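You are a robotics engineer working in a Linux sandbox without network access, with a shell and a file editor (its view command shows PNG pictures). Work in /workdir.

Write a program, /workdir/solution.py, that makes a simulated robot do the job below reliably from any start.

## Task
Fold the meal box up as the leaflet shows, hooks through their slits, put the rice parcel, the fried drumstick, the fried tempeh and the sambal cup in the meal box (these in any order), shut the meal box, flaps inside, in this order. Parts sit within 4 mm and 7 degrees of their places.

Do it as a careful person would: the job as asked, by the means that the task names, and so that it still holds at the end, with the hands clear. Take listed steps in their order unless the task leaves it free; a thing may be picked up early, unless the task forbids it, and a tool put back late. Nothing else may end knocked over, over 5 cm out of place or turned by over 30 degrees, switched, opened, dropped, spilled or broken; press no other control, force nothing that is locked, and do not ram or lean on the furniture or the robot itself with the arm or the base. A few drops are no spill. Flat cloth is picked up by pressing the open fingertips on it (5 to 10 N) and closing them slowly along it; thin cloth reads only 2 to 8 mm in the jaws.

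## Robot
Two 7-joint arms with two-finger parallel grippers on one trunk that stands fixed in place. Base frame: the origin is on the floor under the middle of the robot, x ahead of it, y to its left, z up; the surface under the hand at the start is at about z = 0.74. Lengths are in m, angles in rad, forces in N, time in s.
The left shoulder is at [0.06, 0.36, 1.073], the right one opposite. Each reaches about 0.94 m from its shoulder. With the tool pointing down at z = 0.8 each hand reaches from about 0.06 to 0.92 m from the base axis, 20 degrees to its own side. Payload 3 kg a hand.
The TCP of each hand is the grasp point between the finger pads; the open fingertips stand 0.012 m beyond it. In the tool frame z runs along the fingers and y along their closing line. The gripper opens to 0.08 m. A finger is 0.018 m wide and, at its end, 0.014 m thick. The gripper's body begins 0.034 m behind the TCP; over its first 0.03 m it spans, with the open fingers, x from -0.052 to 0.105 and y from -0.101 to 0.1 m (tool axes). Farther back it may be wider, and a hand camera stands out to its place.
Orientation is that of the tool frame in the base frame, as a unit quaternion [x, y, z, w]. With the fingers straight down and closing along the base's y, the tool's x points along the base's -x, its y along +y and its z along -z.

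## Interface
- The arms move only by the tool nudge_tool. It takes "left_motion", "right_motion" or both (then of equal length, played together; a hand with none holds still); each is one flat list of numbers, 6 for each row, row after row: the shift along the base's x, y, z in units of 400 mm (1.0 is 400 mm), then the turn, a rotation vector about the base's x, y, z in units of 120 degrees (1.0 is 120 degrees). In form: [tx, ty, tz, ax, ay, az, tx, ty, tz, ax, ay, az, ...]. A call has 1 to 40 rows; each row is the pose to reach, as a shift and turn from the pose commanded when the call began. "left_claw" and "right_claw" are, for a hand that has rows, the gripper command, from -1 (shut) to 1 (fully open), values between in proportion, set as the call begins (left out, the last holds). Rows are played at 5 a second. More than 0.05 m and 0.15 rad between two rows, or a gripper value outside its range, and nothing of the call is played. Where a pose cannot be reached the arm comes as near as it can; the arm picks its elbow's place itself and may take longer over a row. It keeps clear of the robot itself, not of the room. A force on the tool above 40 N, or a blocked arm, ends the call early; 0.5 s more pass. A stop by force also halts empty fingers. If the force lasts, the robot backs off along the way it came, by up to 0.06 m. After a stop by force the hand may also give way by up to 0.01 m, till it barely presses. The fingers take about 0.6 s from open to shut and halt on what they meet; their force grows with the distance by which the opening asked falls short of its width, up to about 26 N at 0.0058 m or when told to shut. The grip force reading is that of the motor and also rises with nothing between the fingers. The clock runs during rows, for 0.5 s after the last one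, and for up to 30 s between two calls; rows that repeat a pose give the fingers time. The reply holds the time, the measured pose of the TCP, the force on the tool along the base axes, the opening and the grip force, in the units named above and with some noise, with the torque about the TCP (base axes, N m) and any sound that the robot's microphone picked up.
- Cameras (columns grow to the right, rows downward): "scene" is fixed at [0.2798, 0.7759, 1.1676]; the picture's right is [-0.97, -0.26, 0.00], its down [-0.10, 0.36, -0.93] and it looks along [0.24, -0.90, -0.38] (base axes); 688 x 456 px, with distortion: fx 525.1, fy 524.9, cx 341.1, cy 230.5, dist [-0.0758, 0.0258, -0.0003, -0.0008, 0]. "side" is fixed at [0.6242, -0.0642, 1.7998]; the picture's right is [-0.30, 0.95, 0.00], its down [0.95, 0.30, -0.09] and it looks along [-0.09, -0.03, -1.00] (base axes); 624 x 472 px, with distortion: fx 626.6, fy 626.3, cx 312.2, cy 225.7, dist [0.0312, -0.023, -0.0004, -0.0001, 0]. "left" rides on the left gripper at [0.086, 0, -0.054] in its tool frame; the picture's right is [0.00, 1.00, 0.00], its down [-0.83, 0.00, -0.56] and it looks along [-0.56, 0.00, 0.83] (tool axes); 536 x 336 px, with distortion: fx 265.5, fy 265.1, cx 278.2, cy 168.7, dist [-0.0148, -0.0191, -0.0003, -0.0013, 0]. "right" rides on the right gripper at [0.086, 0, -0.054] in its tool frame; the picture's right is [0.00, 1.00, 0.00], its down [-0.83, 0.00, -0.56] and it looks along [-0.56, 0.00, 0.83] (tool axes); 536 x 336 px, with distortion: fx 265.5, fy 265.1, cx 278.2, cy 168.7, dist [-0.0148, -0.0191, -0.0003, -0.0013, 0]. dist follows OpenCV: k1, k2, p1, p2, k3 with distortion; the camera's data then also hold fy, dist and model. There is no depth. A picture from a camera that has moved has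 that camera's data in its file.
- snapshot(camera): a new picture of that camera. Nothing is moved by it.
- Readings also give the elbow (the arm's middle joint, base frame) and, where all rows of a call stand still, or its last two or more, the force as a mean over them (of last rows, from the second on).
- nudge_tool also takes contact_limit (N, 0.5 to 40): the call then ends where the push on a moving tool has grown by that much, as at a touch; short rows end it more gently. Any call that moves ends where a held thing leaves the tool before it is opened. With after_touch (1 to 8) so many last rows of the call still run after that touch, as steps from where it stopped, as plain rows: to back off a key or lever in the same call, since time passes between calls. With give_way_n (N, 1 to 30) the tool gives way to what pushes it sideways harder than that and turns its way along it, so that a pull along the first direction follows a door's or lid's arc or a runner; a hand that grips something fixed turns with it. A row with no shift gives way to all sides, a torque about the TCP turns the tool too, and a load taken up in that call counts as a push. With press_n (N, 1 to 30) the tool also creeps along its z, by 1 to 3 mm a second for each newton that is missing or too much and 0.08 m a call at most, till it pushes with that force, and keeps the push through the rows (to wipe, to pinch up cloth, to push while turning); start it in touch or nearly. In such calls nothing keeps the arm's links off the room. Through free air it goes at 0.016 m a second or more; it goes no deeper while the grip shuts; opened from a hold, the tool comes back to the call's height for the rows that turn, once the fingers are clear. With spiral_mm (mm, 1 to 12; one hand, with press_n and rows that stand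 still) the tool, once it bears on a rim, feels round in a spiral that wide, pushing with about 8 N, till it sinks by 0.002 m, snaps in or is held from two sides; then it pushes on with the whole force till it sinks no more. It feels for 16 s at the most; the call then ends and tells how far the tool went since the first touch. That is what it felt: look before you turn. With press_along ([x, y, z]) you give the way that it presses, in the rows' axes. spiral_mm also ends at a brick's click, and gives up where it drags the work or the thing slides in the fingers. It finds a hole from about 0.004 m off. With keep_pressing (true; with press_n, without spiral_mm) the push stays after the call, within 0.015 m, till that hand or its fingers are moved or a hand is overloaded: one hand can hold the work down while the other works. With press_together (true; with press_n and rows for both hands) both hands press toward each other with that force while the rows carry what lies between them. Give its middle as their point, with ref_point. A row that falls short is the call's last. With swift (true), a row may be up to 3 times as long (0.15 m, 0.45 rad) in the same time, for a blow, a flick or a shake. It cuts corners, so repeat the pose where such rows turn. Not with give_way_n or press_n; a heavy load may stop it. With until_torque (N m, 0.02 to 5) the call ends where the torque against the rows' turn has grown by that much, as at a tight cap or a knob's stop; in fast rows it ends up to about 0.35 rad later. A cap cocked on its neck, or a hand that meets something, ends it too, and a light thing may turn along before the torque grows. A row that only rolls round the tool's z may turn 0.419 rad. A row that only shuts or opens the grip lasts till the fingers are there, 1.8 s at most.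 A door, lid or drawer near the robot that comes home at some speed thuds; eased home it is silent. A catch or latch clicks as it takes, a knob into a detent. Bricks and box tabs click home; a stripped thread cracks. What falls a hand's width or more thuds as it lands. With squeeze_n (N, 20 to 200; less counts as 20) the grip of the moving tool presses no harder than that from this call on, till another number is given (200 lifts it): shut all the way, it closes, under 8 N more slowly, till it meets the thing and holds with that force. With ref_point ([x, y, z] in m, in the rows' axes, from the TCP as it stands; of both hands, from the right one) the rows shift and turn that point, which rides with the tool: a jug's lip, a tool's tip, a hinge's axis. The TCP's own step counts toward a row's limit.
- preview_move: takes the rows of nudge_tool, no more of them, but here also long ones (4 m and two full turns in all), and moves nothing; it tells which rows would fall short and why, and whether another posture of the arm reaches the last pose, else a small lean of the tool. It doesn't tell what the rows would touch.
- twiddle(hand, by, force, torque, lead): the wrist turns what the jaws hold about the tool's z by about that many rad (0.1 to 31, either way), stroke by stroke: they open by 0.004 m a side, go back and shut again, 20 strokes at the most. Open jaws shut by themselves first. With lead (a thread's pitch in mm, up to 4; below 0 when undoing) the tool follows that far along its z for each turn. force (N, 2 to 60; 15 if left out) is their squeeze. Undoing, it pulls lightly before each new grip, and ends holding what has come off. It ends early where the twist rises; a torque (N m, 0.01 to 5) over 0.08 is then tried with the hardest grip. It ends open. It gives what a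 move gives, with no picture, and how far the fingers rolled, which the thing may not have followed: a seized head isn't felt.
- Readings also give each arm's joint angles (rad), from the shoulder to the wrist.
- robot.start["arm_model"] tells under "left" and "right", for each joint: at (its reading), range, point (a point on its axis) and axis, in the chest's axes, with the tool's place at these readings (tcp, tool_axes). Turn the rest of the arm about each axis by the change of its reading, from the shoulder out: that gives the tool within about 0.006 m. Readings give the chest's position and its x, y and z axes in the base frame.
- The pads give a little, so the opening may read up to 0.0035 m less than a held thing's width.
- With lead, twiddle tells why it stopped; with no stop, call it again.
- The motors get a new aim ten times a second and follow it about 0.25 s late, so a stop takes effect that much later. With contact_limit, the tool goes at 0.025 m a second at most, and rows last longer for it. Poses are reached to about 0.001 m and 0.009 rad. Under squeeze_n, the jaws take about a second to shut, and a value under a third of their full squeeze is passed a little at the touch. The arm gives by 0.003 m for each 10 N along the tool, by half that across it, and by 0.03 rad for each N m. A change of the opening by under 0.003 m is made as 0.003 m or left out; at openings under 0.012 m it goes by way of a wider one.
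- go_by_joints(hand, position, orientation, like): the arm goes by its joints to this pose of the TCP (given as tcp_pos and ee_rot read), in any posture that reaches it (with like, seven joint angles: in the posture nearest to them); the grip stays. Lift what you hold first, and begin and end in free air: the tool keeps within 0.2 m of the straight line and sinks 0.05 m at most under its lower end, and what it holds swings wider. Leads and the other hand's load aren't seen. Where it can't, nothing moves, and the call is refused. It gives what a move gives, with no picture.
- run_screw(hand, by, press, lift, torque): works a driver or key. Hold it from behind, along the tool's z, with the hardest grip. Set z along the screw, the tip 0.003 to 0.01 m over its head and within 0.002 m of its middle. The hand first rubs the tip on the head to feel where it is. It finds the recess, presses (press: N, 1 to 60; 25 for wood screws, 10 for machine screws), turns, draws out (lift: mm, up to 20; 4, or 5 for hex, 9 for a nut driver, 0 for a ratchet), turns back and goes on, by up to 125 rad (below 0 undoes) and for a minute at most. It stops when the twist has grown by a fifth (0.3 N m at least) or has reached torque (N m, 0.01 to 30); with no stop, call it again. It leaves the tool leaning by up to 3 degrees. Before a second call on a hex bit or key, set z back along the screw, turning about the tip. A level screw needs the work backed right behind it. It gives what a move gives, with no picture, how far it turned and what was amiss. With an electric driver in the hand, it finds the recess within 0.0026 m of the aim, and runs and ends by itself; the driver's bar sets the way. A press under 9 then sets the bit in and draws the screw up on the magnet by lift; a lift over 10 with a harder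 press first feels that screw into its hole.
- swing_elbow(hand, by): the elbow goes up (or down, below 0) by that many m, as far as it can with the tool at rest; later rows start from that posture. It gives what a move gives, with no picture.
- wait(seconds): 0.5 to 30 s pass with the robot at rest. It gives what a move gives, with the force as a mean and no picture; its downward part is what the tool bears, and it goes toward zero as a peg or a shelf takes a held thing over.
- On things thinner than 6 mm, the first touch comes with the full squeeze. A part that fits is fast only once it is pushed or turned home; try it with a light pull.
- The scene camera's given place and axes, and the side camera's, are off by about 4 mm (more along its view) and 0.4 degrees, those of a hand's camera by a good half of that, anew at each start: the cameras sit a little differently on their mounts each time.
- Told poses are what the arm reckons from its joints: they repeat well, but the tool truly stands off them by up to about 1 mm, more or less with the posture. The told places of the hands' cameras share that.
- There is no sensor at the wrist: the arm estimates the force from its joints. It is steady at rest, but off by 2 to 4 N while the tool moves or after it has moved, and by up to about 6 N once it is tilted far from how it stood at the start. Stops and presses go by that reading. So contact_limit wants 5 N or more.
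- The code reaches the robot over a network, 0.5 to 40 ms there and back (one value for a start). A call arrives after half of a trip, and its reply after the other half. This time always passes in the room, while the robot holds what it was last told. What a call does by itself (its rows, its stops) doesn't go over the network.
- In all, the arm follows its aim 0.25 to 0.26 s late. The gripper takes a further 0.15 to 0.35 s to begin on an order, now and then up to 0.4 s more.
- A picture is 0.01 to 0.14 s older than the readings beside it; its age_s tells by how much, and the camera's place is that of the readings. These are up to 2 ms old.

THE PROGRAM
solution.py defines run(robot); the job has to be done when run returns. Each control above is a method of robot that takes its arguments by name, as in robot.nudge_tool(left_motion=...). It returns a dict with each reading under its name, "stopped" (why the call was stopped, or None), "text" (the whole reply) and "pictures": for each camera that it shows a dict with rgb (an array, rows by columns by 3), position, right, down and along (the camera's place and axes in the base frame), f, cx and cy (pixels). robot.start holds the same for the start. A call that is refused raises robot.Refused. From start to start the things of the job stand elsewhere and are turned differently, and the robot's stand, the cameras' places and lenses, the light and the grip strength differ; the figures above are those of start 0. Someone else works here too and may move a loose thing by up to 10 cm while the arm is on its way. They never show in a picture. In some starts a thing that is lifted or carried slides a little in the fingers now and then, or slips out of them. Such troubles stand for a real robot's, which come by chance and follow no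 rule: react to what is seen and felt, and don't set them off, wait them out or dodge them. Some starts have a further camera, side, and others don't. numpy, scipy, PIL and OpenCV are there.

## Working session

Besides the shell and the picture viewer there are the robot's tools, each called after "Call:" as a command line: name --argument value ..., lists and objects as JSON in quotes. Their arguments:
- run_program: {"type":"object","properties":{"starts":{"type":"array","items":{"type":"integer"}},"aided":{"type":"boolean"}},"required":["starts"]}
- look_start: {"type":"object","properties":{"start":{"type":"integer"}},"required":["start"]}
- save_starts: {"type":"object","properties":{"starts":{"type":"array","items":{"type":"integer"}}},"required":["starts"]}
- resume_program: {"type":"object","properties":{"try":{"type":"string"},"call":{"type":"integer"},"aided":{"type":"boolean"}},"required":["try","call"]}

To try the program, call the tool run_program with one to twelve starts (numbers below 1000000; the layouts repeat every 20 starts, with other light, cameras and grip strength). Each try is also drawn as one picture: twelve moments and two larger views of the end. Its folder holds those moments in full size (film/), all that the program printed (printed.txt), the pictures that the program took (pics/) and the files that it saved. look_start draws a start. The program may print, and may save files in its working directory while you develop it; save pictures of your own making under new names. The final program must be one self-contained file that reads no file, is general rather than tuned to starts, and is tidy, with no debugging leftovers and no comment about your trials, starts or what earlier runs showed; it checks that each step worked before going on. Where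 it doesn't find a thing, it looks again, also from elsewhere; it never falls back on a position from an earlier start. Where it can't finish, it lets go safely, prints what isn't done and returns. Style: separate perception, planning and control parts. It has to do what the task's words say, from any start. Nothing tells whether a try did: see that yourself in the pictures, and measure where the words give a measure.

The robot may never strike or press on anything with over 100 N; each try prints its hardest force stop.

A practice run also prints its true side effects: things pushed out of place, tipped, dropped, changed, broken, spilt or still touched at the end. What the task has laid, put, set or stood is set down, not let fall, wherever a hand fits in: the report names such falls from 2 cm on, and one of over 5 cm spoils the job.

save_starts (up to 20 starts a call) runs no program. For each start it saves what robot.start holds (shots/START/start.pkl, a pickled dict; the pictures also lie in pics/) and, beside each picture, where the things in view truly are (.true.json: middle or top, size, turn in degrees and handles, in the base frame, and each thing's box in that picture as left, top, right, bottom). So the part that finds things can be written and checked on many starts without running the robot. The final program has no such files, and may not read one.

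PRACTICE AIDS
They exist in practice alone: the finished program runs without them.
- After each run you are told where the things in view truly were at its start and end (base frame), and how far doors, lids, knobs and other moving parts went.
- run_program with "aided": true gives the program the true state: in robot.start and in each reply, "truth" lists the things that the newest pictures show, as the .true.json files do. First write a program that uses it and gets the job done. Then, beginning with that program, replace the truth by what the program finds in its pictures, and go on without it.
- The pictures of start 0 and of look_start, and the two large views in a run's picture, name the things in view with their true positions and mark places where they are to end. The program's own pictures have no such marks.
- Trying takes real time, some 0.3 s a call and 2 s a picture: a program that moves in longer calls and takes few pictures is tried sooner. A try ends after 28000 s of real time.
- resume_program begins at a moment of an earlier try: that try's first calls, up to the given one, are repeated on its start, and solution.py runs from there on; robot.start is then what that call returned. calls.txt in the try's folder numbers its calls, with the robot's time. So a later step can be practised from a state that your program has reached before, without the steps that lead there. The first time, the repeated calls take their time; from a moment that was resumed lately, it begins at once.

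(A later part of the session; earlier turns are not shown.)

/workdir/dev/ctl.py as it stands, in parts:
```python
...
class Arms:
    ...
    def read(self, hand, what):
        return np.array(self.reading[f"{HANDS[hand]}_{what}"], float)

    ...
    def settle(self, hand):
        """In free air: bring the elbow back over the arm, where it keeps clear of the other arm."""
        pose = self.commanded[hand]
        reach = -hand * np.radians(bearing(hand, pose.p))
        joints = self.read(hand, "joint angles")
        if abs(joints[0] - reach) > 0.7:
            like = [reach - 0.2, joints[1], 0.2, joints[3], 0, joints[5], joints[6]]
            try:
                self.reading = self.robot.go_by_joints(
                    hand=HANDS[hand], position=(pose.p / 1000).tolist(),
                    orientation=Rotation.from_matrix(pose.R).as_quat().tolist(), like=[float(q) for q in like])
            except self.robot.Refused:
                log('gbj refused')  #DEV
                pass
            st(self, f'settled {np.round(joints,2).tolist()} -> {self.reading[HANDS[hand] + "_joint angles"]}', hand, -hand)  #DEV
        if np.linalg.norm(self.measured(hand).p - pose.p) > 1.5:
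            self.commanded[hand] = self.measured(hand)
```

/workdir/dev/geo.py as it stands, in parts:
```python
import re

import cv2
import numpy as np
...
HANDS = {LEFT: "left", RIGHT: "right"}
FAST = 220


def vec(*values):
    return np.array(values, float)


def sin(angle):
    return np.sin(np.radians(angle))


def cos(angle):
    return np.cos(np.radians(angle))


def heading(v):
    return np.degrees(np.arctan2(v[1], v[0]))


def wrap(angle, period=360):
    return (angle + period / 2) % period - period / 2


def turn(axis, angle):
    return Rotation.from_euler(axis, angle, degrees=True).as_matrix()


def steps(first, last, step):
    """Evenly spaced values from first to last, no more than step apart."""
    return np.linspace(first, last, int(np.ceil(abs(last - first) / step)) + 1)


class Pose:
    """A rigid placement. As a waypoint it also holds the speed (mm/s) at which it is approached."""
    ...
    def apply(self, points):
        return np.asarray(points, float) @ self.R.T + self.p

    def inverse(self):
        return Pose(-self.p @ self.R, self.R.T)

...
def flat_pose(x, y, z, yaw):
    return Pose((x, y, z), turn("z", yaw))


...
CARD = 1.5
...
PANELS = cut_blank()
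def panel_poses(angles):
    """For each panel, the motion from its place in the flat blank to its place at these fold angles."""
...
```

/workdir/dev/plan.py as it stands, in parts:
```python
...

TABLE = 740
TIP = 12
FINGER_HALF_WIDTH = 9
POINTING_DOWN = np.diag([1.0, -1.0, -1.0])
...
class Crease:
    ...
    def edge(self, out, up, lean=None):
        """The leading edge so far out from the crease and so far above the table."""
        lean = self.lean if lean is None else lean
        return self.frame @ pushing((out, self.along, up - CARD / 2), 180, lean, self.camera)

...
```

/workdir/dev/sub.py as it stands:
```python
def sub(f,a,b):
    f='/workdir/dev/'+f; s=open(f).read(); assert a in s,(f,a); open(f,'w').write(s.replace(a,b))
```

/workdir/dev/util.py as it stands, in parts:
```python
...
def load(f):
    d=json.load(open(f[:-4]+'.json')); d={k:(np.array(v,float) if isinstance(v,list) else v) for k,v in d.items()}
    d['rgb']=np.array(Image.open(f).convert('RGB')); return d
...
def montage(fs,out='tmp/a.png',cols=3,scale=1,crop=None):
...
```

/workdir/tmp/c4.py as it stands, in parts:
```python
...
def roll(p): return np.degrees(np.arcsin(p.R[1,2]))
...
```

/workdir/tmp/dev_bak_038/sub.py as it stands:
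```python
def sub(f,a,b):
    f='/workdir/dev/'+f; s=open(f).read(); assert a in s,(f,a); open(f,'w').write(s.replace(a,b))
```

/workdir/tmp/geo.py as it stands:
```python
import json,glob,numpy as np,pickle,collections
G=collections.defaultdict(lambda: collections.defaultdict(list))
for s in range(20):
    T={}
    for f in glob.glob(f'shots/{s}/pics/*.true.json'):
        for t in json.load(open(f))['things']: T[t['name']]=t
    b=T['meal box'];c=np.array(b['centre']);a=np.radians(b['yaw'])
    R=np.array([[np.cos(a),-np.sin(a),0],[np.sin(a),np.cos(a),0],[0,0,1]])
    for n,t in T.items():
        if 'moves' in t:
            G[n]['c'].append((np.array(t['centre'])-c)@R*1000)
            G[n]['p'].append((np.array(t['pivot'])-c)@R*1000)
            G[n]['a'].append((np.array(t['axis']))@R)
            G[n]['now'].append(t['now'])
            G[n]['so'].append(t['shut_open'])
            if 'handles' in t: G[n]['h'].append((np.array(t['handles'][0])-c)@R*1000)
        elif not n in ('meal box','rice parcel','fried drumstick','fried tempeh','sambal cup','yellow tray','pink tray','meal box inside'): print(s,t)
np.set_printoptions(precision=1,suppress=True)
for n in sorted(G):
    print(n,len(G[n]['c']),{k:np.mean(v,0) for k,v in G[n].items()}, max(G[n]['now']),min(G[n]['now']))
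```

View /workdir/tmp/a.png

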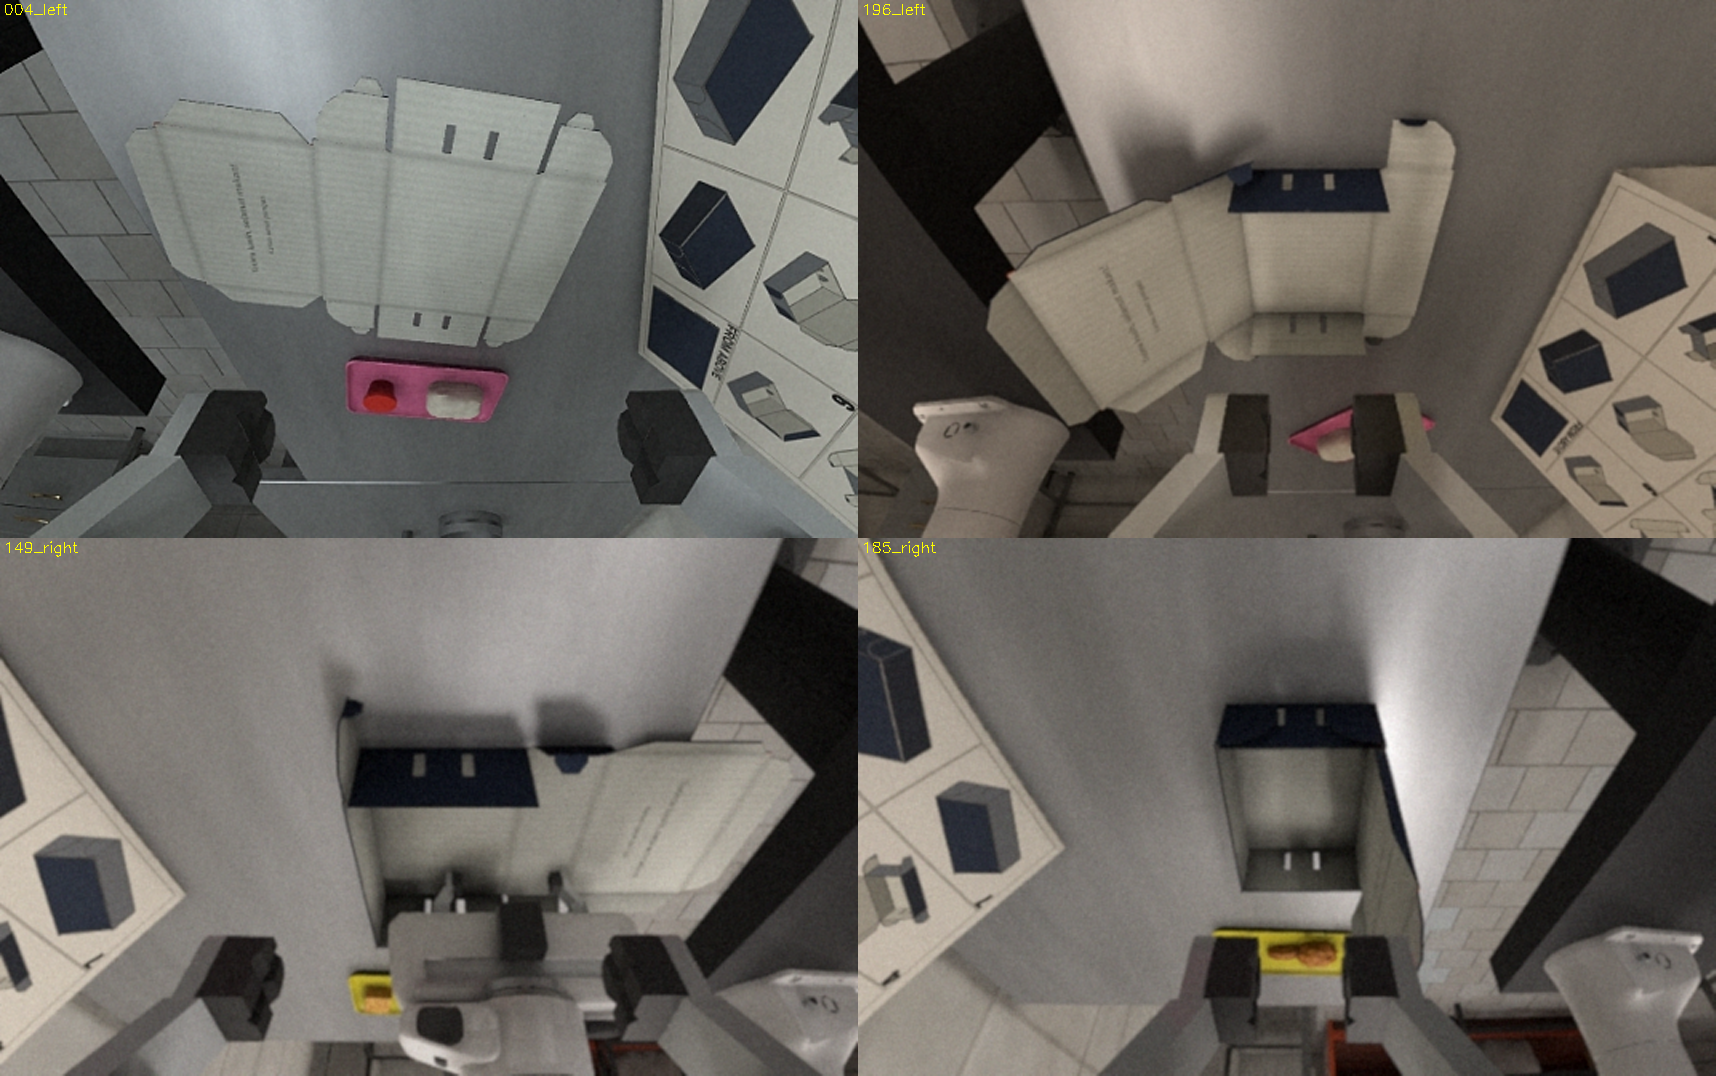

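```bash
cd /workdir && cat > dev/see.py <<'E'
# ======================================================================================
# Perception
# ======================================================================================

MAP_CELL = 2
MAP_X, MAP_Y = np.arange(200, 1000, MAP_CELL), np.arange(-800, 800, MAP_CELL)
LIGHT, NAVY, ORANGE, BACKGROUND = range(4)
DIRECTIONS = 8


def block(xs, ys, heights):
    """The corners of a block in the tool frame, with its heights taken from the fingertips."""
    return [(x, y, TIP - height) for x in xs for y in ys for height in heights]


def hand_blocks(gap, whole):
    """Convex pieces that cover the fingers, or the whole hand."""
    fingers = [block((-11, 11), (s * gap / 2 - 2 * s, s * (gap / 2 + 16)), (-1,))
               + block((-12, 12), (s * gap / 2 - 2 * s, s * (gap / 2 + 30)), (36, 46)) for s in (1, -1)]
    body = [block((-32, 32), (-103, 103), (45, 115)), block((-55, 110), (-18, 18), (56, 100)),
            block((-60, 60), (-60, 60), (110, 270))]
    return fingers + body if whole else fingers


class View:
    """A hand camera's picture, freed of distortion, and which of its pixels the robot leaves clear."""

    def __init__(self, hand, picture, mounts, robot_parts):
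        self.hand, self.mounts = hand, mounts
        self.told = Pose(1000 * np.array(picture["position"]),
                         np.column_stack([picture[axis] for axis in ("right", "down", "along")]))
        self.lens = vec((picture["f"], 0, picture["cx"]), (0, picture.get("fy", picture["f"]), picture["cy"]),
                        (0, 0, 1))
        rgb = np.asarray(picture["rgb"], np.float32)
        maps = cv2.initUndistortRectifyMap(self.lens, vec(*picture.get("dist", [0] * 5)), None, self.lens,
                                           rgb.shape[1::-1], cv2.CV_32F)
        self.rgb = cv2.GaussianBlur(cv2.remap(rgb, *maps, cv2.INTER_LINEAR), (0, 0), 0.6)
        clear = cv2.remap(np.ones(rgb.shape[:2], np.uint8), *maps, cv2.INTER_NEAREST)
        for part in robot_parts:
            clear[self.silhouette([part]) > 0] = 0
        self.clear = cv2.erode(clear, np.ones((7, 7)), borderValue=0)

    @property
    def pose(self):
        return self.told @ self.mounts[self.hand]

    def project(self, points):
        seen = self.pose.inverse().apply(points) @ self.lens.T
        return seen[..., :2] / np.maximum(seen[..., 2:], 5)

    def rays(self, pixels):
        return np.insert(pixels, 2, 1, axis=-1) @ np.linalg.inv(self.lens).T @ self.pose.R.T

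    def on_level(self, pixels, z):
        rays = self.rays(pixels)
        return self.pose.p + rays * (z - self.pose.p[2]) / np.minimum(rays[..., 2:], -1e-3)

    def silhouette(self, convex_parts):
        image = np.zeros(self.rgb.shape[:2], np.uint8)
        for part in convex_parts:
            hull = cv2.convexHull(np.round(16 * self.project(part)).astype(np.int32))
            cv2.fillConvexPoly(image, hull, 1, shift=4)
        return image

    def as_map(self, image):
        """An image of this view laid out on the table, with rows along MAP_X and columns along MAP_Y."""
        cells = np.column_stack([(0, MAP_CELL, 0), (MAP_CELL, 0, 0), vec(MAP_X[0], MAP_Y[0], TABLE) - self.pose.p])
        to_picture = self.lens @ self.pose.R.T @ cells
        laid = cv2.warpPerspective(image, to_picture, (len(MAP_Y), len(MAP_X)),
                                   flags=cv2.INTER_LINEAR | cv2.WARP_INVERSE_MAP)
        rows, columns = np.ogrid[:len(MAP_X), :len(MAP_Y)]
        laid[to_picture[2, 0] * columns + to_picture[2, 1] * rows + to_picture[2, 2] < 5] = 0
        return laid

    @cached_property
    def edge_maps(self):
        """For each direction, how much each cell of the table's map speaks for an edge near it, or against."""
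        plan = cv2.GaussianBlur(self.as_map(self.rgb), (0, 0), 1)
        slope_x, slope_y = np.gradient(plan, axis=(0, 1))
        usual = np.sqrt(cv2.blur(np.sum(slope_x ** 2 + slope_y ** 2, axis=2), (11, 11)))
        clear, maps = self.as_map(self.clear), []
        for angle in np.arange(DIRECTIONS) * 180 / DIRECTIONS:
            across = np.linalg.norm(slope_x * float(cos(angle)) + slope_y * float(sin(angle)), axis=2)
            along = np.linalg.norm(slope_y * float(cos(angle)) - slope_x * float(sin(angle)), axis=2)
            sharp = cv2.dilate(np.clip((across - along) / (1.5 + usual), 0, 1), np.ones((3, 3)))
            maps.append(np.pad((cv2.blur(sharp, (3, 3)) - 0.25) * clear, 1))
        return maps

    @cached_property
    def colours(self):
        """Hue, saturation and value, with the grey of the table and the robot taken as neutral."""
        smooth = cv2.GaussianBlur(self.rgb, (0, 0), 0.8)
        grey = (smooth.min(axis=2) > 0.7 * smooth.max(axis=2)) & (smooth.min(axis=2) > 40)
        cast = np.median(smooth[grey] / smooth[grey].mean(axis=1, keepdims=True), axis=0) if grey.any() else 1
        return cv2.split(cv2.cvtColor(smooth / cast / 255, cv2.COLOR_RGB2HSV))

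    def coloured(self, hues, saturation):
        hue, strength, value = self.colours
        return ((hue - hues[0]) % 360 < hues[1] - hues[0]) & (strength > saturation) & (value > 0.08) & (self.clear > 0)


def read_at(image, pixels):
    flat = np.clip(pixels, -9, 9999).astype(np.float32).reshape(len(pixels), -1, 2)
    return cv2.remap(image, flat, None, cv2.INTER_LINEAR).reshape(pixels.shape[:-1] + image.shape[2:])


def trace_blank():
    """Points round all panels and slits, as rows of panel number, x, y and outward direction; and a chart of
    the flat blank that tells the panel at each square millimetre."""
    points, chart = [], np.full((600, 600), len(PANELS), np.uint8)
    for number, panel in enumerate(PANELS.values()):
        for loop, sense in [(panel.outline, 1)] + [(slit, -1) for slit in panel.slits]:
            cv2.fillPoly(chart, [np.round(loop[:, ::-1] + 300).astype(np.int32)], number if sense > 0 else len(PANELS))
            for a, b in zip(loop, np.roll(loop, -1, axis=0)):
                length = np.linalg.norm(b - a)
                normal = vec(b[1] - a[1], a[0] - b[0]) / length
                normal *= sense * np.sign(normal @ (a - loop.mean(axis=0)))
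                count = int(length // 3.5)
                points += [(number, *(a + (b - a) * (k + 0.5) / count), *normal) for k in range(count)]
    return np.array(points), chart


RIM, CHART = trace_blank()


class Box:
    """Where the box is believed to be, and how far each crease is believed to be folded."""

    def __init__(self, frame, angles):
        self.frame, self.angles = frame, angles

    def moved(self, x=0, y=0, yaw=0):
        return Box(flat_pose(self.frame.p[0] + x, self.frame.p[1] + y, TABLE, self.frame.yaw + yaw), self.angles)

    def folded(self, angles):
        return Box(self.frame, {**self.angles, **angles})

    @cached_property
    def placements(self):
        poses = [self.frame @ pose for pose in panel_poses(self.angles).values()]
        return np.array([pose.R for pose in poses]), np.array([pose.p for pose in poses])

    def place(self, panels, flat_points):
        turns, shifts = self.placements
        return np.einsum("nij,nj->ni", turns[panels], flat_points) + shifts[panels]

    def seen_from(self, point):
        """A point in each panel's own frame."""
        turns, shifts = self.placements
        return np.einsum("pi,pij->pj", point - shifts, turns)

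    def first_hit(self, origin, rays):
        """The number of the panel that each ray meets first; one past the last panel for none."""
        eyes, rays = self.seen_from(origin)[:, None], rays @ self.placements[0]
        reach = (CARD / 2 - eyes[..., 2]) / (rays[..., 2] + 1e-9)
        cells = np.clip(np.round(eyes + reach[..., None] * rays) + 300, 0, 599).astype(int)
        hit = (CHART[cells[..., 0], cells[..., 1]] == np.arange(len(PANELS))[:, None]) & (reach > 0)
        return np.where(hit.any(axis=0), np.where(hit, reach, np.inf).argmin(axis=0), len(PANELS))


class Edges:
    """The points of the box's edges at which a view should show a change of colour."""

    def __init__(self, view, box, whole=False):
        panel = RIM[:, 0].astype(int)
        eyes = box.seen_from(view.pose.p)
        outside = [ORANGE if name == "lid" else NAVY for name in PANELS]
        colour = np.append(np.where(eyes[:, 2] > CARD / 2, LIGHT, outside), BACKGROUND)
        cut_shows = np.sum((eyes[panel, :2] - RIM[:, 1:3]) * RIM[:, 3:], axis=1) > 0
        flat = np.column_stack([RIM[:, 1:3], CARD * ((colour[panel] == LIGHT) | (colour[panel] == NAVY) & cut_shows)])
        out = np.insert(RIM[:, 3:], 2, 0, axis=1)
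        point = box.place(panel, flat)
        pixel = view.project(point)
        along = view.project(box.place(panel, flat + np.cross(out, (0, 0, 1)))) - pixel
        size = np.linalg.norm(along, axis=1) + 1e-9
        along /= size[:, None]
        normal = along[:, ::-1] * (1, -1)
        normal *= np.sign(np.sum(normal * (view.project(box.place(panel, flat + out)) - pixel), axis=1))[:, None]
        within, beyond = (box.first_hit(view.pose.p, view.rays(pixel + k * normal)) for k in (-2, 2))
        keep = (within == panel) & (colour[beyond] != colour[panel])
        if not whole:
            keep &= read_at(view.clear, pixel) > 0
        self.view, self.panel, self.flat, self.point = view, panel[keep], flat[keep], point[keep]
        self.pixel, self.along, self.normal = pixel[keep], along[keep], normal[keep]
        self.weight = np.minimum(size[keep], 1)
        self.brightens = ((colour[panel] == NAVY) * 1.0 - (colour[beyond] == NAVY))[keep]

    def contrast(self, offsets):
        """How strongly the colour changes so many pixels out from each point; 1 is a faint edge."""
        if not len(self.pixel):
            return np.zeros((0, len(offsets)))
        centres = (self.pixel[:, None, None] + offsets[:, None, None] * self.normal[:, None, None]
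                   + vec(-1.5, 0, 1.5)[:, None] * self.along[:, None, None])
        inner, outer = (read_at(self.view.rgb, centres + k * self.normal[:, None, None]).mean(axis=2) for k in (-1, 1))
        return np.where(self.brightens[:, None] == 0, np.linalg.norm(outer - inner, axis=2) / 10,
                        np.maximum(self.brightens[:, None] * (outer - inner)[..., 0], 0) / 14)

    def support(self):
        """From -1 to 1 for each point, as the picture belies or bears out an edge there."""
        strength = self.contrast(vec(-0.7, 0, 0.7)).max(axis=1) ** 2
        return self.weight * (strength - 1) / (strength + 1)

    def match(self, reach):
        """How far out from each point the picture's edge lies, and how much that can be trusted."""
        offsets = np.arange(-reach - 1, reach + 1.1, 0.5)
        contrast = ndimage.gaussian_filter1d(self.contrast(offsets), 1, axis=1)
        before, at, after = contrast[:, :-2], contrast[:, 1:-1], contrast[:, 2:]
        merit = at * (at > before) * (at >= after) / (1 + (offsets[1:-1] / reach) ** 2)
        best = np.arange(len(merit)), merit.argmax(axis=1)
        fine = 0.25 * (after - before)[best] / np.maximum((2 * at - before - after)[best], 1e-6)
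        trust = self.weight * (merit[best] > 0) * at[best] ** 2 / (at[best] ** 2 + 2)
        return offsets[1:-1][best[1]] + np.clip(fine, -0.5, 0.5), trust

    def shift(self, box, mount=Pose()):
        """How far the points move outward in the picture for another state of the box or the camera's mount."""
        camera = self.view.pose
        points = (camera @ (camera @ mount).inverse()).apply(box.place(self.panel, self.flat))
        return np.sum((self.view.project(points) - self.pixel) * self.normal, axis=1)


def support(views, box):
    return sum(Edges(view, box).support().sum() for view in views)


def agreement(views, box):
    """From -1 to 1, how well the views bear out this state of the box."""
    return support(views, box) / (20 + sum(Edges(view, box).weight.sum() for view in views))


def search_box(views, box, reach, swing):
    """The best rough place for the box, within reach and swing of where it is believed to be."""
    shifts, found = steps(-reach, reach, 4), []
    for yaw in steps(-swing, swing, 3):
        votes = np.zeros((len(shifts), len(shifts)))
        for view in views:
            edges = Edges(view, box.moved(yaw=yaw), whole=True)
            spots = view.on_level(edges.pixel, TABLE)
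            runs = view.on_level(edges.pixel + edges.along, TABLE) - spots
            directions = np.round((heading(runs.T) + 90) * DIRECTIONS / 180).astype(int) % DIRECTIONS
            gains = (view.pose.p[2] - TABLE) / np.maximum(view.pose.p[2] - edges.point[:, 2], 1)
            for spot, direction, gain in list(zip(spots, directions, gains))[::3]:
                if gain < 1.6:
                    rows, columns = (np.clip((spot[k] + gain * shifts - axis[0]) / MAP_CELL + 1.5, 0, len(axis) + 1)
                                     .astype(int) for k, axis in enumerate((MAP_X, MAP_Y)))
                    votes += view.edge_maps[direction][rows][:, columns]
        row, column = np.unravel_index(votes.argmax(), votes.shape)
        found.append((votes.max(), shifts[row], shifts[column], yaw))
    return box.moved(*max(found)[1:])


def scan_crease(views, box, name, low, high):
    """The box with the one crease at the angle that the views bear out best; in doubt, the believed one."""
    def merit(angle):
        return support(views, box.folded({name: angle})) - min(abs(angle - box.angles[name]) / 15, 1)
    return box.folded({name: max([box.angles[name], *steps(low, high, 140 / PANELS[name].length)], key=merit)})


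def small_motion(values):
    return Pose(values[:3], Rotation.from_rotvec(np.radians(values[3:])).as_matrix())


def fit_box(views, box, creases=(), mounts=None):
    """Fit the box's place and the named creases to the edges in the views; with mounts, correct these too."""
    count = 3 + len(creases)
    hands = list(mounts or ())
    doubt = vec(10, 10, 5, *[4] * len(creases), *[2, 2, 3, 0.2, 0.2, 0.2] * len(hands))
    total = np.zeros(len(doubt))

    def changed(step):
        turned = {name: box.angles[name] + by for name, by in zip(creases, step[3:])}
        return box.moved(*step[:3]).folded(turned), dict(zip(hands, map(small_motion, step[count:].reshape(-1, 6))))

    for reach in (5, 3, 2, 1.5):
        edges = [Edges(view, box) for view in views]
        offset, trust = np.hstack([each.match(reach) for each in edges])
        slopes = np.column_stack([np.hstack([each.shift(trial, moves.get(each.view.hand, Pose())) for each in edges])
                                  for trial, moves in map(changed, 0.01 * np.eye(len(doubt)))]) / 0.01
        step = np.zeros(len(doubt))
        for _ in range(8):
            weighted = slopes.T * trust / (1 + ((offset - slopes @ step) / (0.4 * reach)) ** 2)
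            step = np.linalg.solve(weighted @ slopes + np.diag(doubt ** -2), weighted @ offset - total / doubt ** 2)
        total += step
        box, moves = changed(step)
        for hand, move in moves.items():
            mounts[hand] = mounts[hand] @ move
    return box
E
python3 - <<'E'
exec(open('/workdir/dev/sub.py').read())
sub('geo.py','import re\n','import re\nfrom functools import cached_property\n')
sub('geo.py','FAST = 220\n','FAST = 220\nTABLE = 740\nTIP = 12\n')
sub('plan.py','TABLE = 740\nTIP = 12\n','')
sub('geo.py','''    return Rotation.from_euler(axis, angle, degrees=True).as_matrix()''','''    return cv2.Rodrigues(np.radians(angle) * np.eye(3)["xyz".index(axis)])[0]''')
E
cat > dev/vt.py <<'E'
import time,pickle
for f in('geo','see','plan','util'): exec(compile(open(f'/workdir/dev/{f}.py').read(),f'/workdir/dev/{f}.py','exec'))
np.set_printoptions(precision=1,suppress=True,linewidth=200)
CAM=Pose((86,0,-54),np.column_stack([(0,1,0),(-.829,0,-.559),(-.559,0,.829)]))
FLAT={n:0 for n in PANELS}
def mkview(p,hand,mounts,gap=80):
    told=Pose(1000*np.array(p['position']),np.column_stack([p[a] for a in('right','down','along')])); tcp=told@CAM.inverse()
    return View(hand,p,mounts,[tcp.apply(b) for b in hand_blocks(gap,False)])
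def draw(v,box,s=2,crop=True):
    im=cv2.resize(np.clip(v.rgb*(0.6+0.6*v.clear[...,None]),0,255).astype('u1'),None,fx=s,fy=s,interpolation=cv2.INTER_CUBIC); e=Edges(v,box)
    for p,k in zip(e.pixel,e.support()): cv2.circle(im,tuple(np.round(((p+.5)*s-.5)*16).astype(int).tolist()),14,(0,255,0) if k>0 else (255,0,0),-1,cv2.LINE_AA,4)
    if crop and len(e.pixel):
        lo=np.maximum(0,(e.pixel.min(0)-25)*s).astype(int); hi=((e.pixel.max(0)+25)*s).astype(int); im=im[lo[1]:hi[1],lo[0]:hi[0]]
    return im
E
cat > tmp/v1.py <<'E'
exec(open('/workdir/dev/vt.py').read())
ims=[]
for k in range(20):
    s=pickle.load(open(f'/workdir/shots/{k}/start.pkl','rb')); M={1:Pose(),-1:Pose()}
    V=[mkview(s['pictures'][n],h,M) for h,n in HANDS.items()]
    b=[t for t in json.load(open(f'/workdir/shots/{k}/pics/000_scene.true.json'))['things'] if t['name']=='meal box'][0]
    t=time.time(); B=search_box(V,Box(flat_pose(600,0,740,0),FLAT),300,180); t1=time.time(); B=fit_box(V,B,mounts=M)
    print(k,B.frame.p[:2]-1000*vec(*b['centre'][:2]),round(wrap(B.frame.yaw-b['yaw']),1),round(agreement(V,B),2),round(t1-t,1),round(time.time()-t1,1))
    if k in(2,11,14): ims+=[draw(v,B,1.5,False) for v in V]
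montage(ims,cols=2)
E
python3 tmp/v1.py
```

```text
0 [-278.7   17.8] 94.4 -0.62 4.7 0.1
1 [-308.5  396.6] 98.1 -0.4 4.8 0.1
2 [-229.  -23.] -83.0 0.0 4.8 0.1
3 [-221.7  -85.3] 52.3 -0.47 4.9 0.1
4 [-218.8   33.8] -122.1 -0.49 4.9 0.1
5 [-294.  -93.] -159.0 0.0 4.8 0.1
6 [-201.7 -122.5] -51.0 -0.42 4.7 0.1
7 [-92.9 -81.6] -20.5 -0.63 4.5 0.1
8 [-252.4  -36.1] -11.3 -0.05 5.3 0.1
9 [-150.  -19.] 134.0 0.0 4.4 0.1
10 [-390.9   27.4] 126.2 -0.06 4.8 0.1
11 [-239.1 -117.7] -140.3 -0.54 5.0 0.1
12 [-366.3   29.4] 76.6 -0.45 4.8 0.1
13 [-228.2    2.5] -129.7 -0.4 5.0 0.1
14 [-223.   47.] -51.0 0.0 4.6 0.1
15 [-257.    20.2] -75.3 0.05 4.6 0.1
16 [-223.1  394.9] 17.1 -0.41 4.5 0.1
17 [-319.   35.] -179.0 0.0 5.2 0.1
18 [-274.6  -53.5] 0.1 -0.53 4.6 0.1
19 [-288.1  -38.4] -75.4 -0.72 4.6 0.1/workdir/dev/see.py:80: RuntimeWarning: invalid value encountered in sqrt
  usual = np.sqrt(cv2.blur(np.sum(slope_x ** 2 + slope_y ** 2, axis=2), (11, 11)))
```

View /workdir/tmp/a.png

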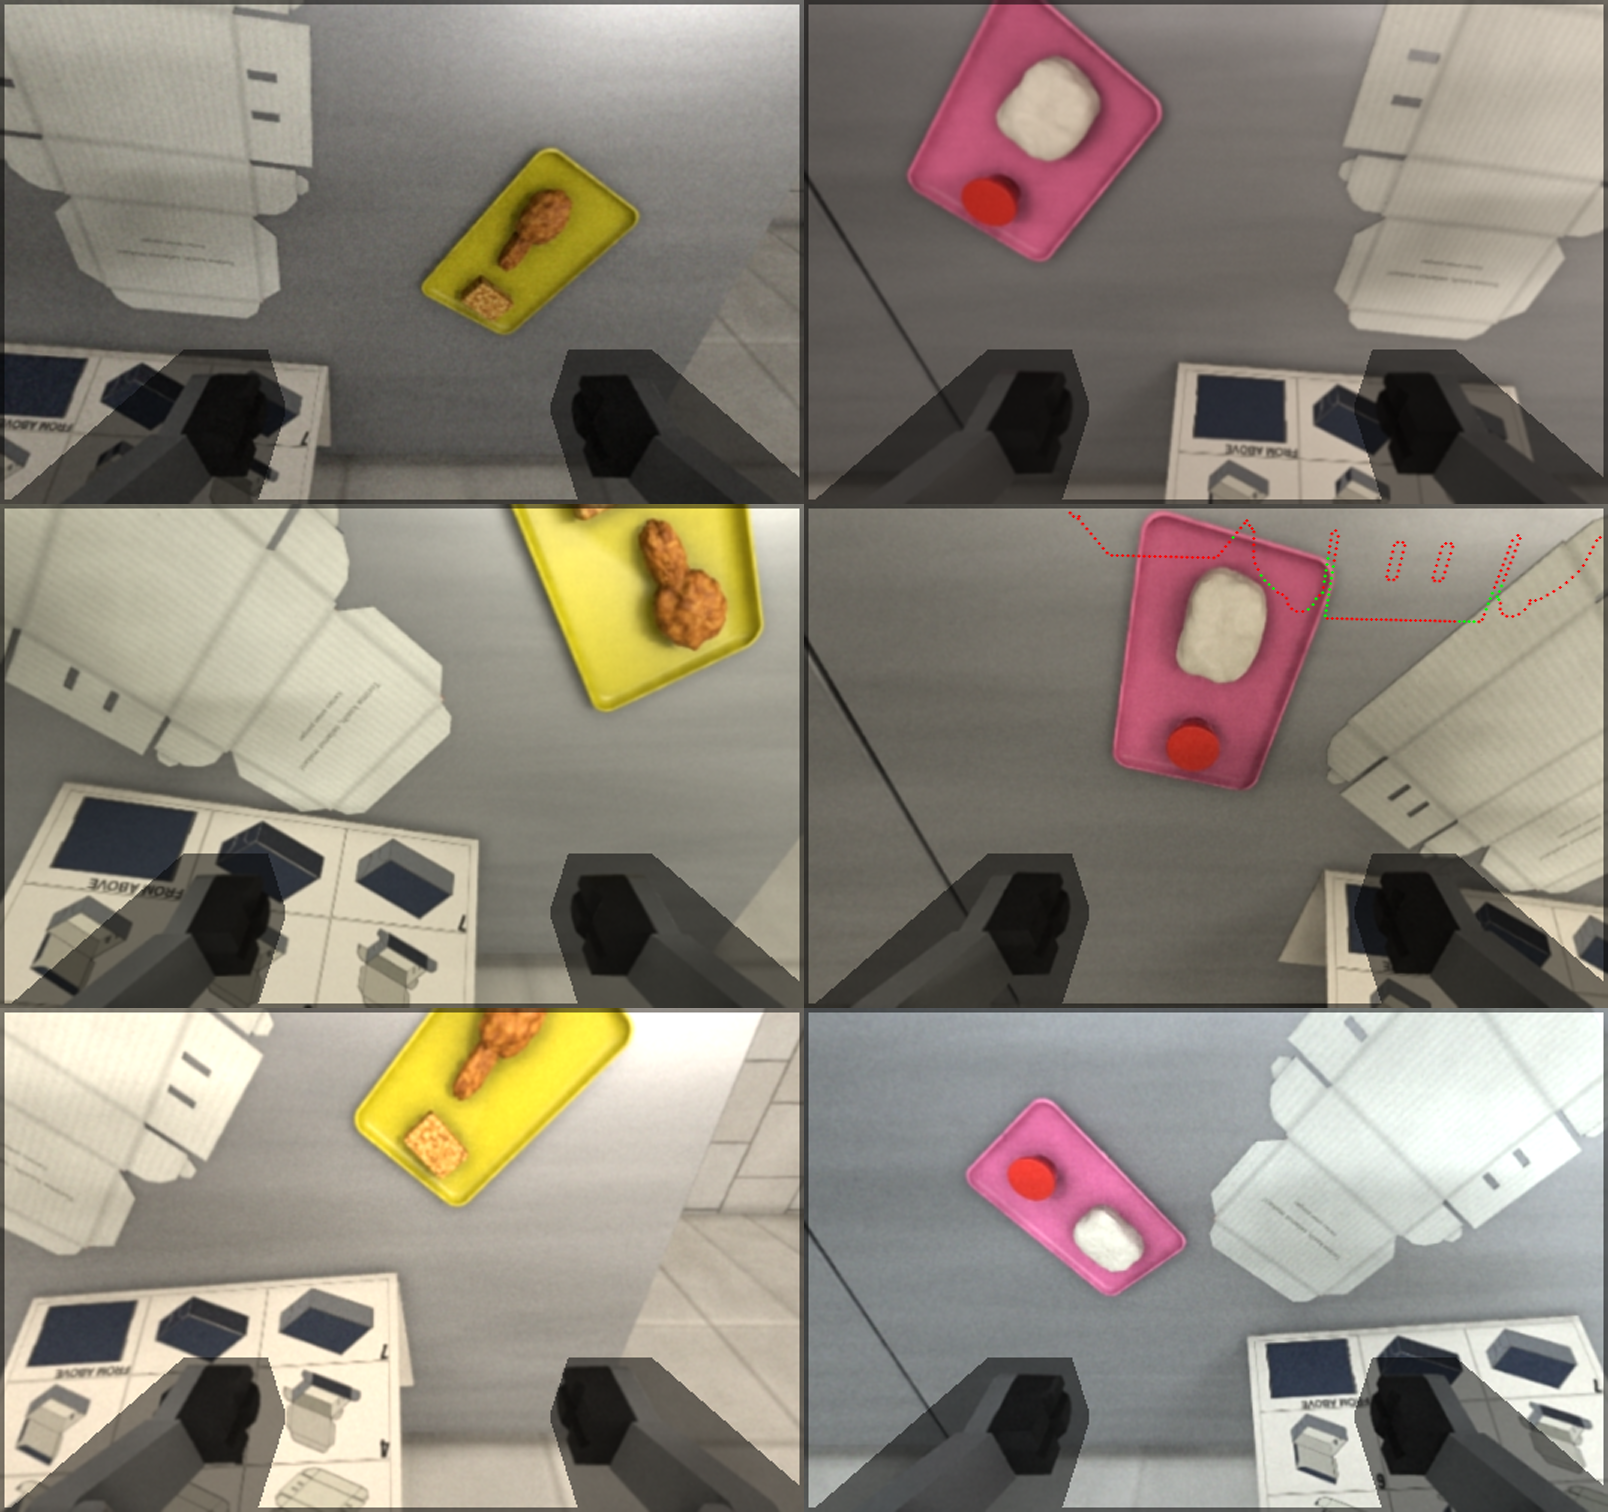

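```bash
cd /workdir && python3 - <<'E'
exec(open('/workdir/dev/sub.py').read())
sub('see.py','axis=2), (11, 11)))','axis=2), (11, 11)) + 2)')
sub('see.py','/ (1.5 + usual)','/ (0.5 + usual)')
E
python3 tmp/v1.py
```

```text
0 [2.7 2.3] 0.1 0.83 4.8 0.1
1 [-1.9  0.2] -0.1 0.9 4.7 0.1
2 [-0.  -0.6] -0.6 0.88 4.9 0.1
3 [-1.9  0.9] -0.2 0.88 4.9 0.1
4 [ 0.4 -0.3] 0.3 0.84 4.7 0.1
5 [-0.2 -0.6] -0.1 0.91 4.7 0.1
6 [-0.3  0.3] -0.2 0.88 4.0 0.1
7 [-3.3 -3.6] 0.1 0.77 5.1 0.1
8 [-0.4 -1.4] 0.7 0.84 5.0 0.1
9 [275.  -41.8] -130.5 -0.27 4.5 0.1
10 [0.3 2.3] -0.0 0.89 4.4 0.1
11 [ 0.5 -1.5] -0.5 0.9 4.1 0.1
12 [-0.7 -1. ] -0.3 0.89 4.4 0.1
13 [1.8 0.1] 0.2 0.9 4.5 0.1
14 [-0.9 -0.8] -0.5 0.89 4.4 0.1
15 [2.1 1.4] -0.6 0.91 4.4 0.1
16 [-0.5 -1.1] 0.2 0.92 4.1 0.1
17 [ 1.8 -2.1] -0.3 0.88 4.8 0.1
18 [-0.8 -1. ] 0.0 0.9 5.4 0.1
19 [-1.5  1.1] 0.1 0.85 5.3 0.1
```

```bash
cd /workdir && grep look runs/023_start0/log.txt | cut -c1-150; cat > tmp/v2.py <<'E'
exec(open('/workdir/dev/vt.py').read())
def A(**k):
    a=dict(FLAT)
    for s in(1,-1):
        a['side',s]=90;a['wing',s]=k.get('wing',34);a['wall',s]=90
        for e in(1,-1): a['tab',s,e]=88;a['hook',s,e]=88
    a['lid']=k.get('lid',0);a['tuck']=k.get('tuck',0); return a
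half={**A(),('wall',1):0,('tab',1,1):62,('tab',-1,1):62,('tab',-1,-1):0}
T=[('023_start0',['149_right'],(512,0,89.5),half,[('wall',-1),('tab',-1,-1),('tab',-1,1),('side',-1),('hook',-1,-1),('wing',-1)]),
('023_start0',['184_left','185_right'],(509,2,90),A(),[('wall',-1),('wall',1),'lid',('tab',-1,-1),('tab',-1,1),('tab',1,1),('tab',1,-1),('wing',-1)]),
('033_start0',['324_left','325_right'],(516,5,-89.5),A(lid=30,tuck=30,wing=40),['lid','tuck',('wing',1),('wing',-1)]),
('038_start0',['340_left','341_right'],(515,2,-88.9),A(lid=85,tuck=90,wing=90),['lid','tuck',('wing',1),('wing',-1)])]
ims=[]
for r,ps,(x,y,w),a,cr in T:
    M={1:Pose(),-1:Pose()}; V=[mkview(load(f'runs/{r}/pics/{p}.png'),1 if 'left' in p else -1,M,80 if '149' in p or '341' in p else 20) for p in ps]
    t=time.time(); B=search_box(V,Box(flat_pose(x+50,y-60,740,w+10),a),120,30); t1=time.time(); print(B.frame.p); B=fit_box(V,B)
    for c in cr: B=scan_crease(V,B,c,-10,110)
    t2=time.time(); s=[round(B.angles[c]) for c in cr]; B=fit_box(V,B,cr)
    print(r,B.frame.p[:2]-(x,y),round(wrap(B.frame.yaw-w),1),round(agreement(V,B),2),s,{c:round(B.angles[c],1) for c in cr},vec(t1-t,t2-t1,time.time()-t2))
    ims+=[draw(v,B,2.2) for v in V[:2 if r[2]=='3' and len(ims)<4 else 1]]
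montage(ims,cols=3)
E
python3 tmp/v2.py | sed 's/np.float64//g'
```

```text
look [512.   1. 740.] 90.0 215.0 | [0. 0. 1.] 0 t0 BRT=60.8
look [511.   0. 740.] 90.0 221.0 | [0. 0. 1.] 0 t0 
look [511.   0. 740.] 90.0 235.0 | [0. 0. 1.] 0 t0 
look [511.   2. 740.] 90.0 267.7 | [0. 0. 1.] 0 t0 
look [509.   2. 740.] 90.0 271.4 | [0. 0. 1.] 0 t0 
look [509.   2. 740.] 90.0 277.9 | [0. 0. 1.] 0 t0 
look [509.   2. 740.] 90.0 281.7 | [0. 0. 1.] 0 t0 
look [509.   2. 740.] 90.0 281.7 | [0. 0. 1.] 0 t0 
look [509.   2. 740.] 90.0 281.7 | [0. 0. 1.] 0 t0 
[514.   0. 740.]
023_start0 [-0.6  1.1] 0.3 0.53 [88, 0, 62, 91, 88, 34] {('wall', -1): (86.8), ('tab', -1, -1): (-0.9), ('tab', -1, 1): (61.1), ('side', -1): (89.4), ('hook', -1, -1): (91.3), ('wing', -1): (38.0)} [0.5 1.  0.1]
[511.   2. 740.]
023_start0 [-0. -0.] -0.9 0.57 [88, 90, -2, 88, 4, 89, 88, 28] {('wall', -1): (86.6), ('wall', 1): (91.4), 'lid': (-2.4), ('tab', -1, -1): (89.2), ('tab', -1, 1): (0.7), ('tab', 1, 1): (91.7), ('tab', 1, -1): (87.6), ('wing', -1): (31.6)} [0.7 2.2 0.1]
[518.   5. 740.]
033_start0 [ 1.7 -0.3] -0.3 0.5 [32, 38, 78, 40] {'lid': (33.6), 'tuck': (35.1), ('wing', 1): (83.2), ('wing', -1): (38.6)} [0.7 1.5 0.1]
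[517.   2. 740.]
038_start0 [3.8 0.3] -0.3 0.66 [89, 67, 110, 110] {'lid': (90.1), 'tuck': (67.7), ('wing', 1): (110.5), ('wing', -1): (110.5)} [0.8 1.4 0.1]
```

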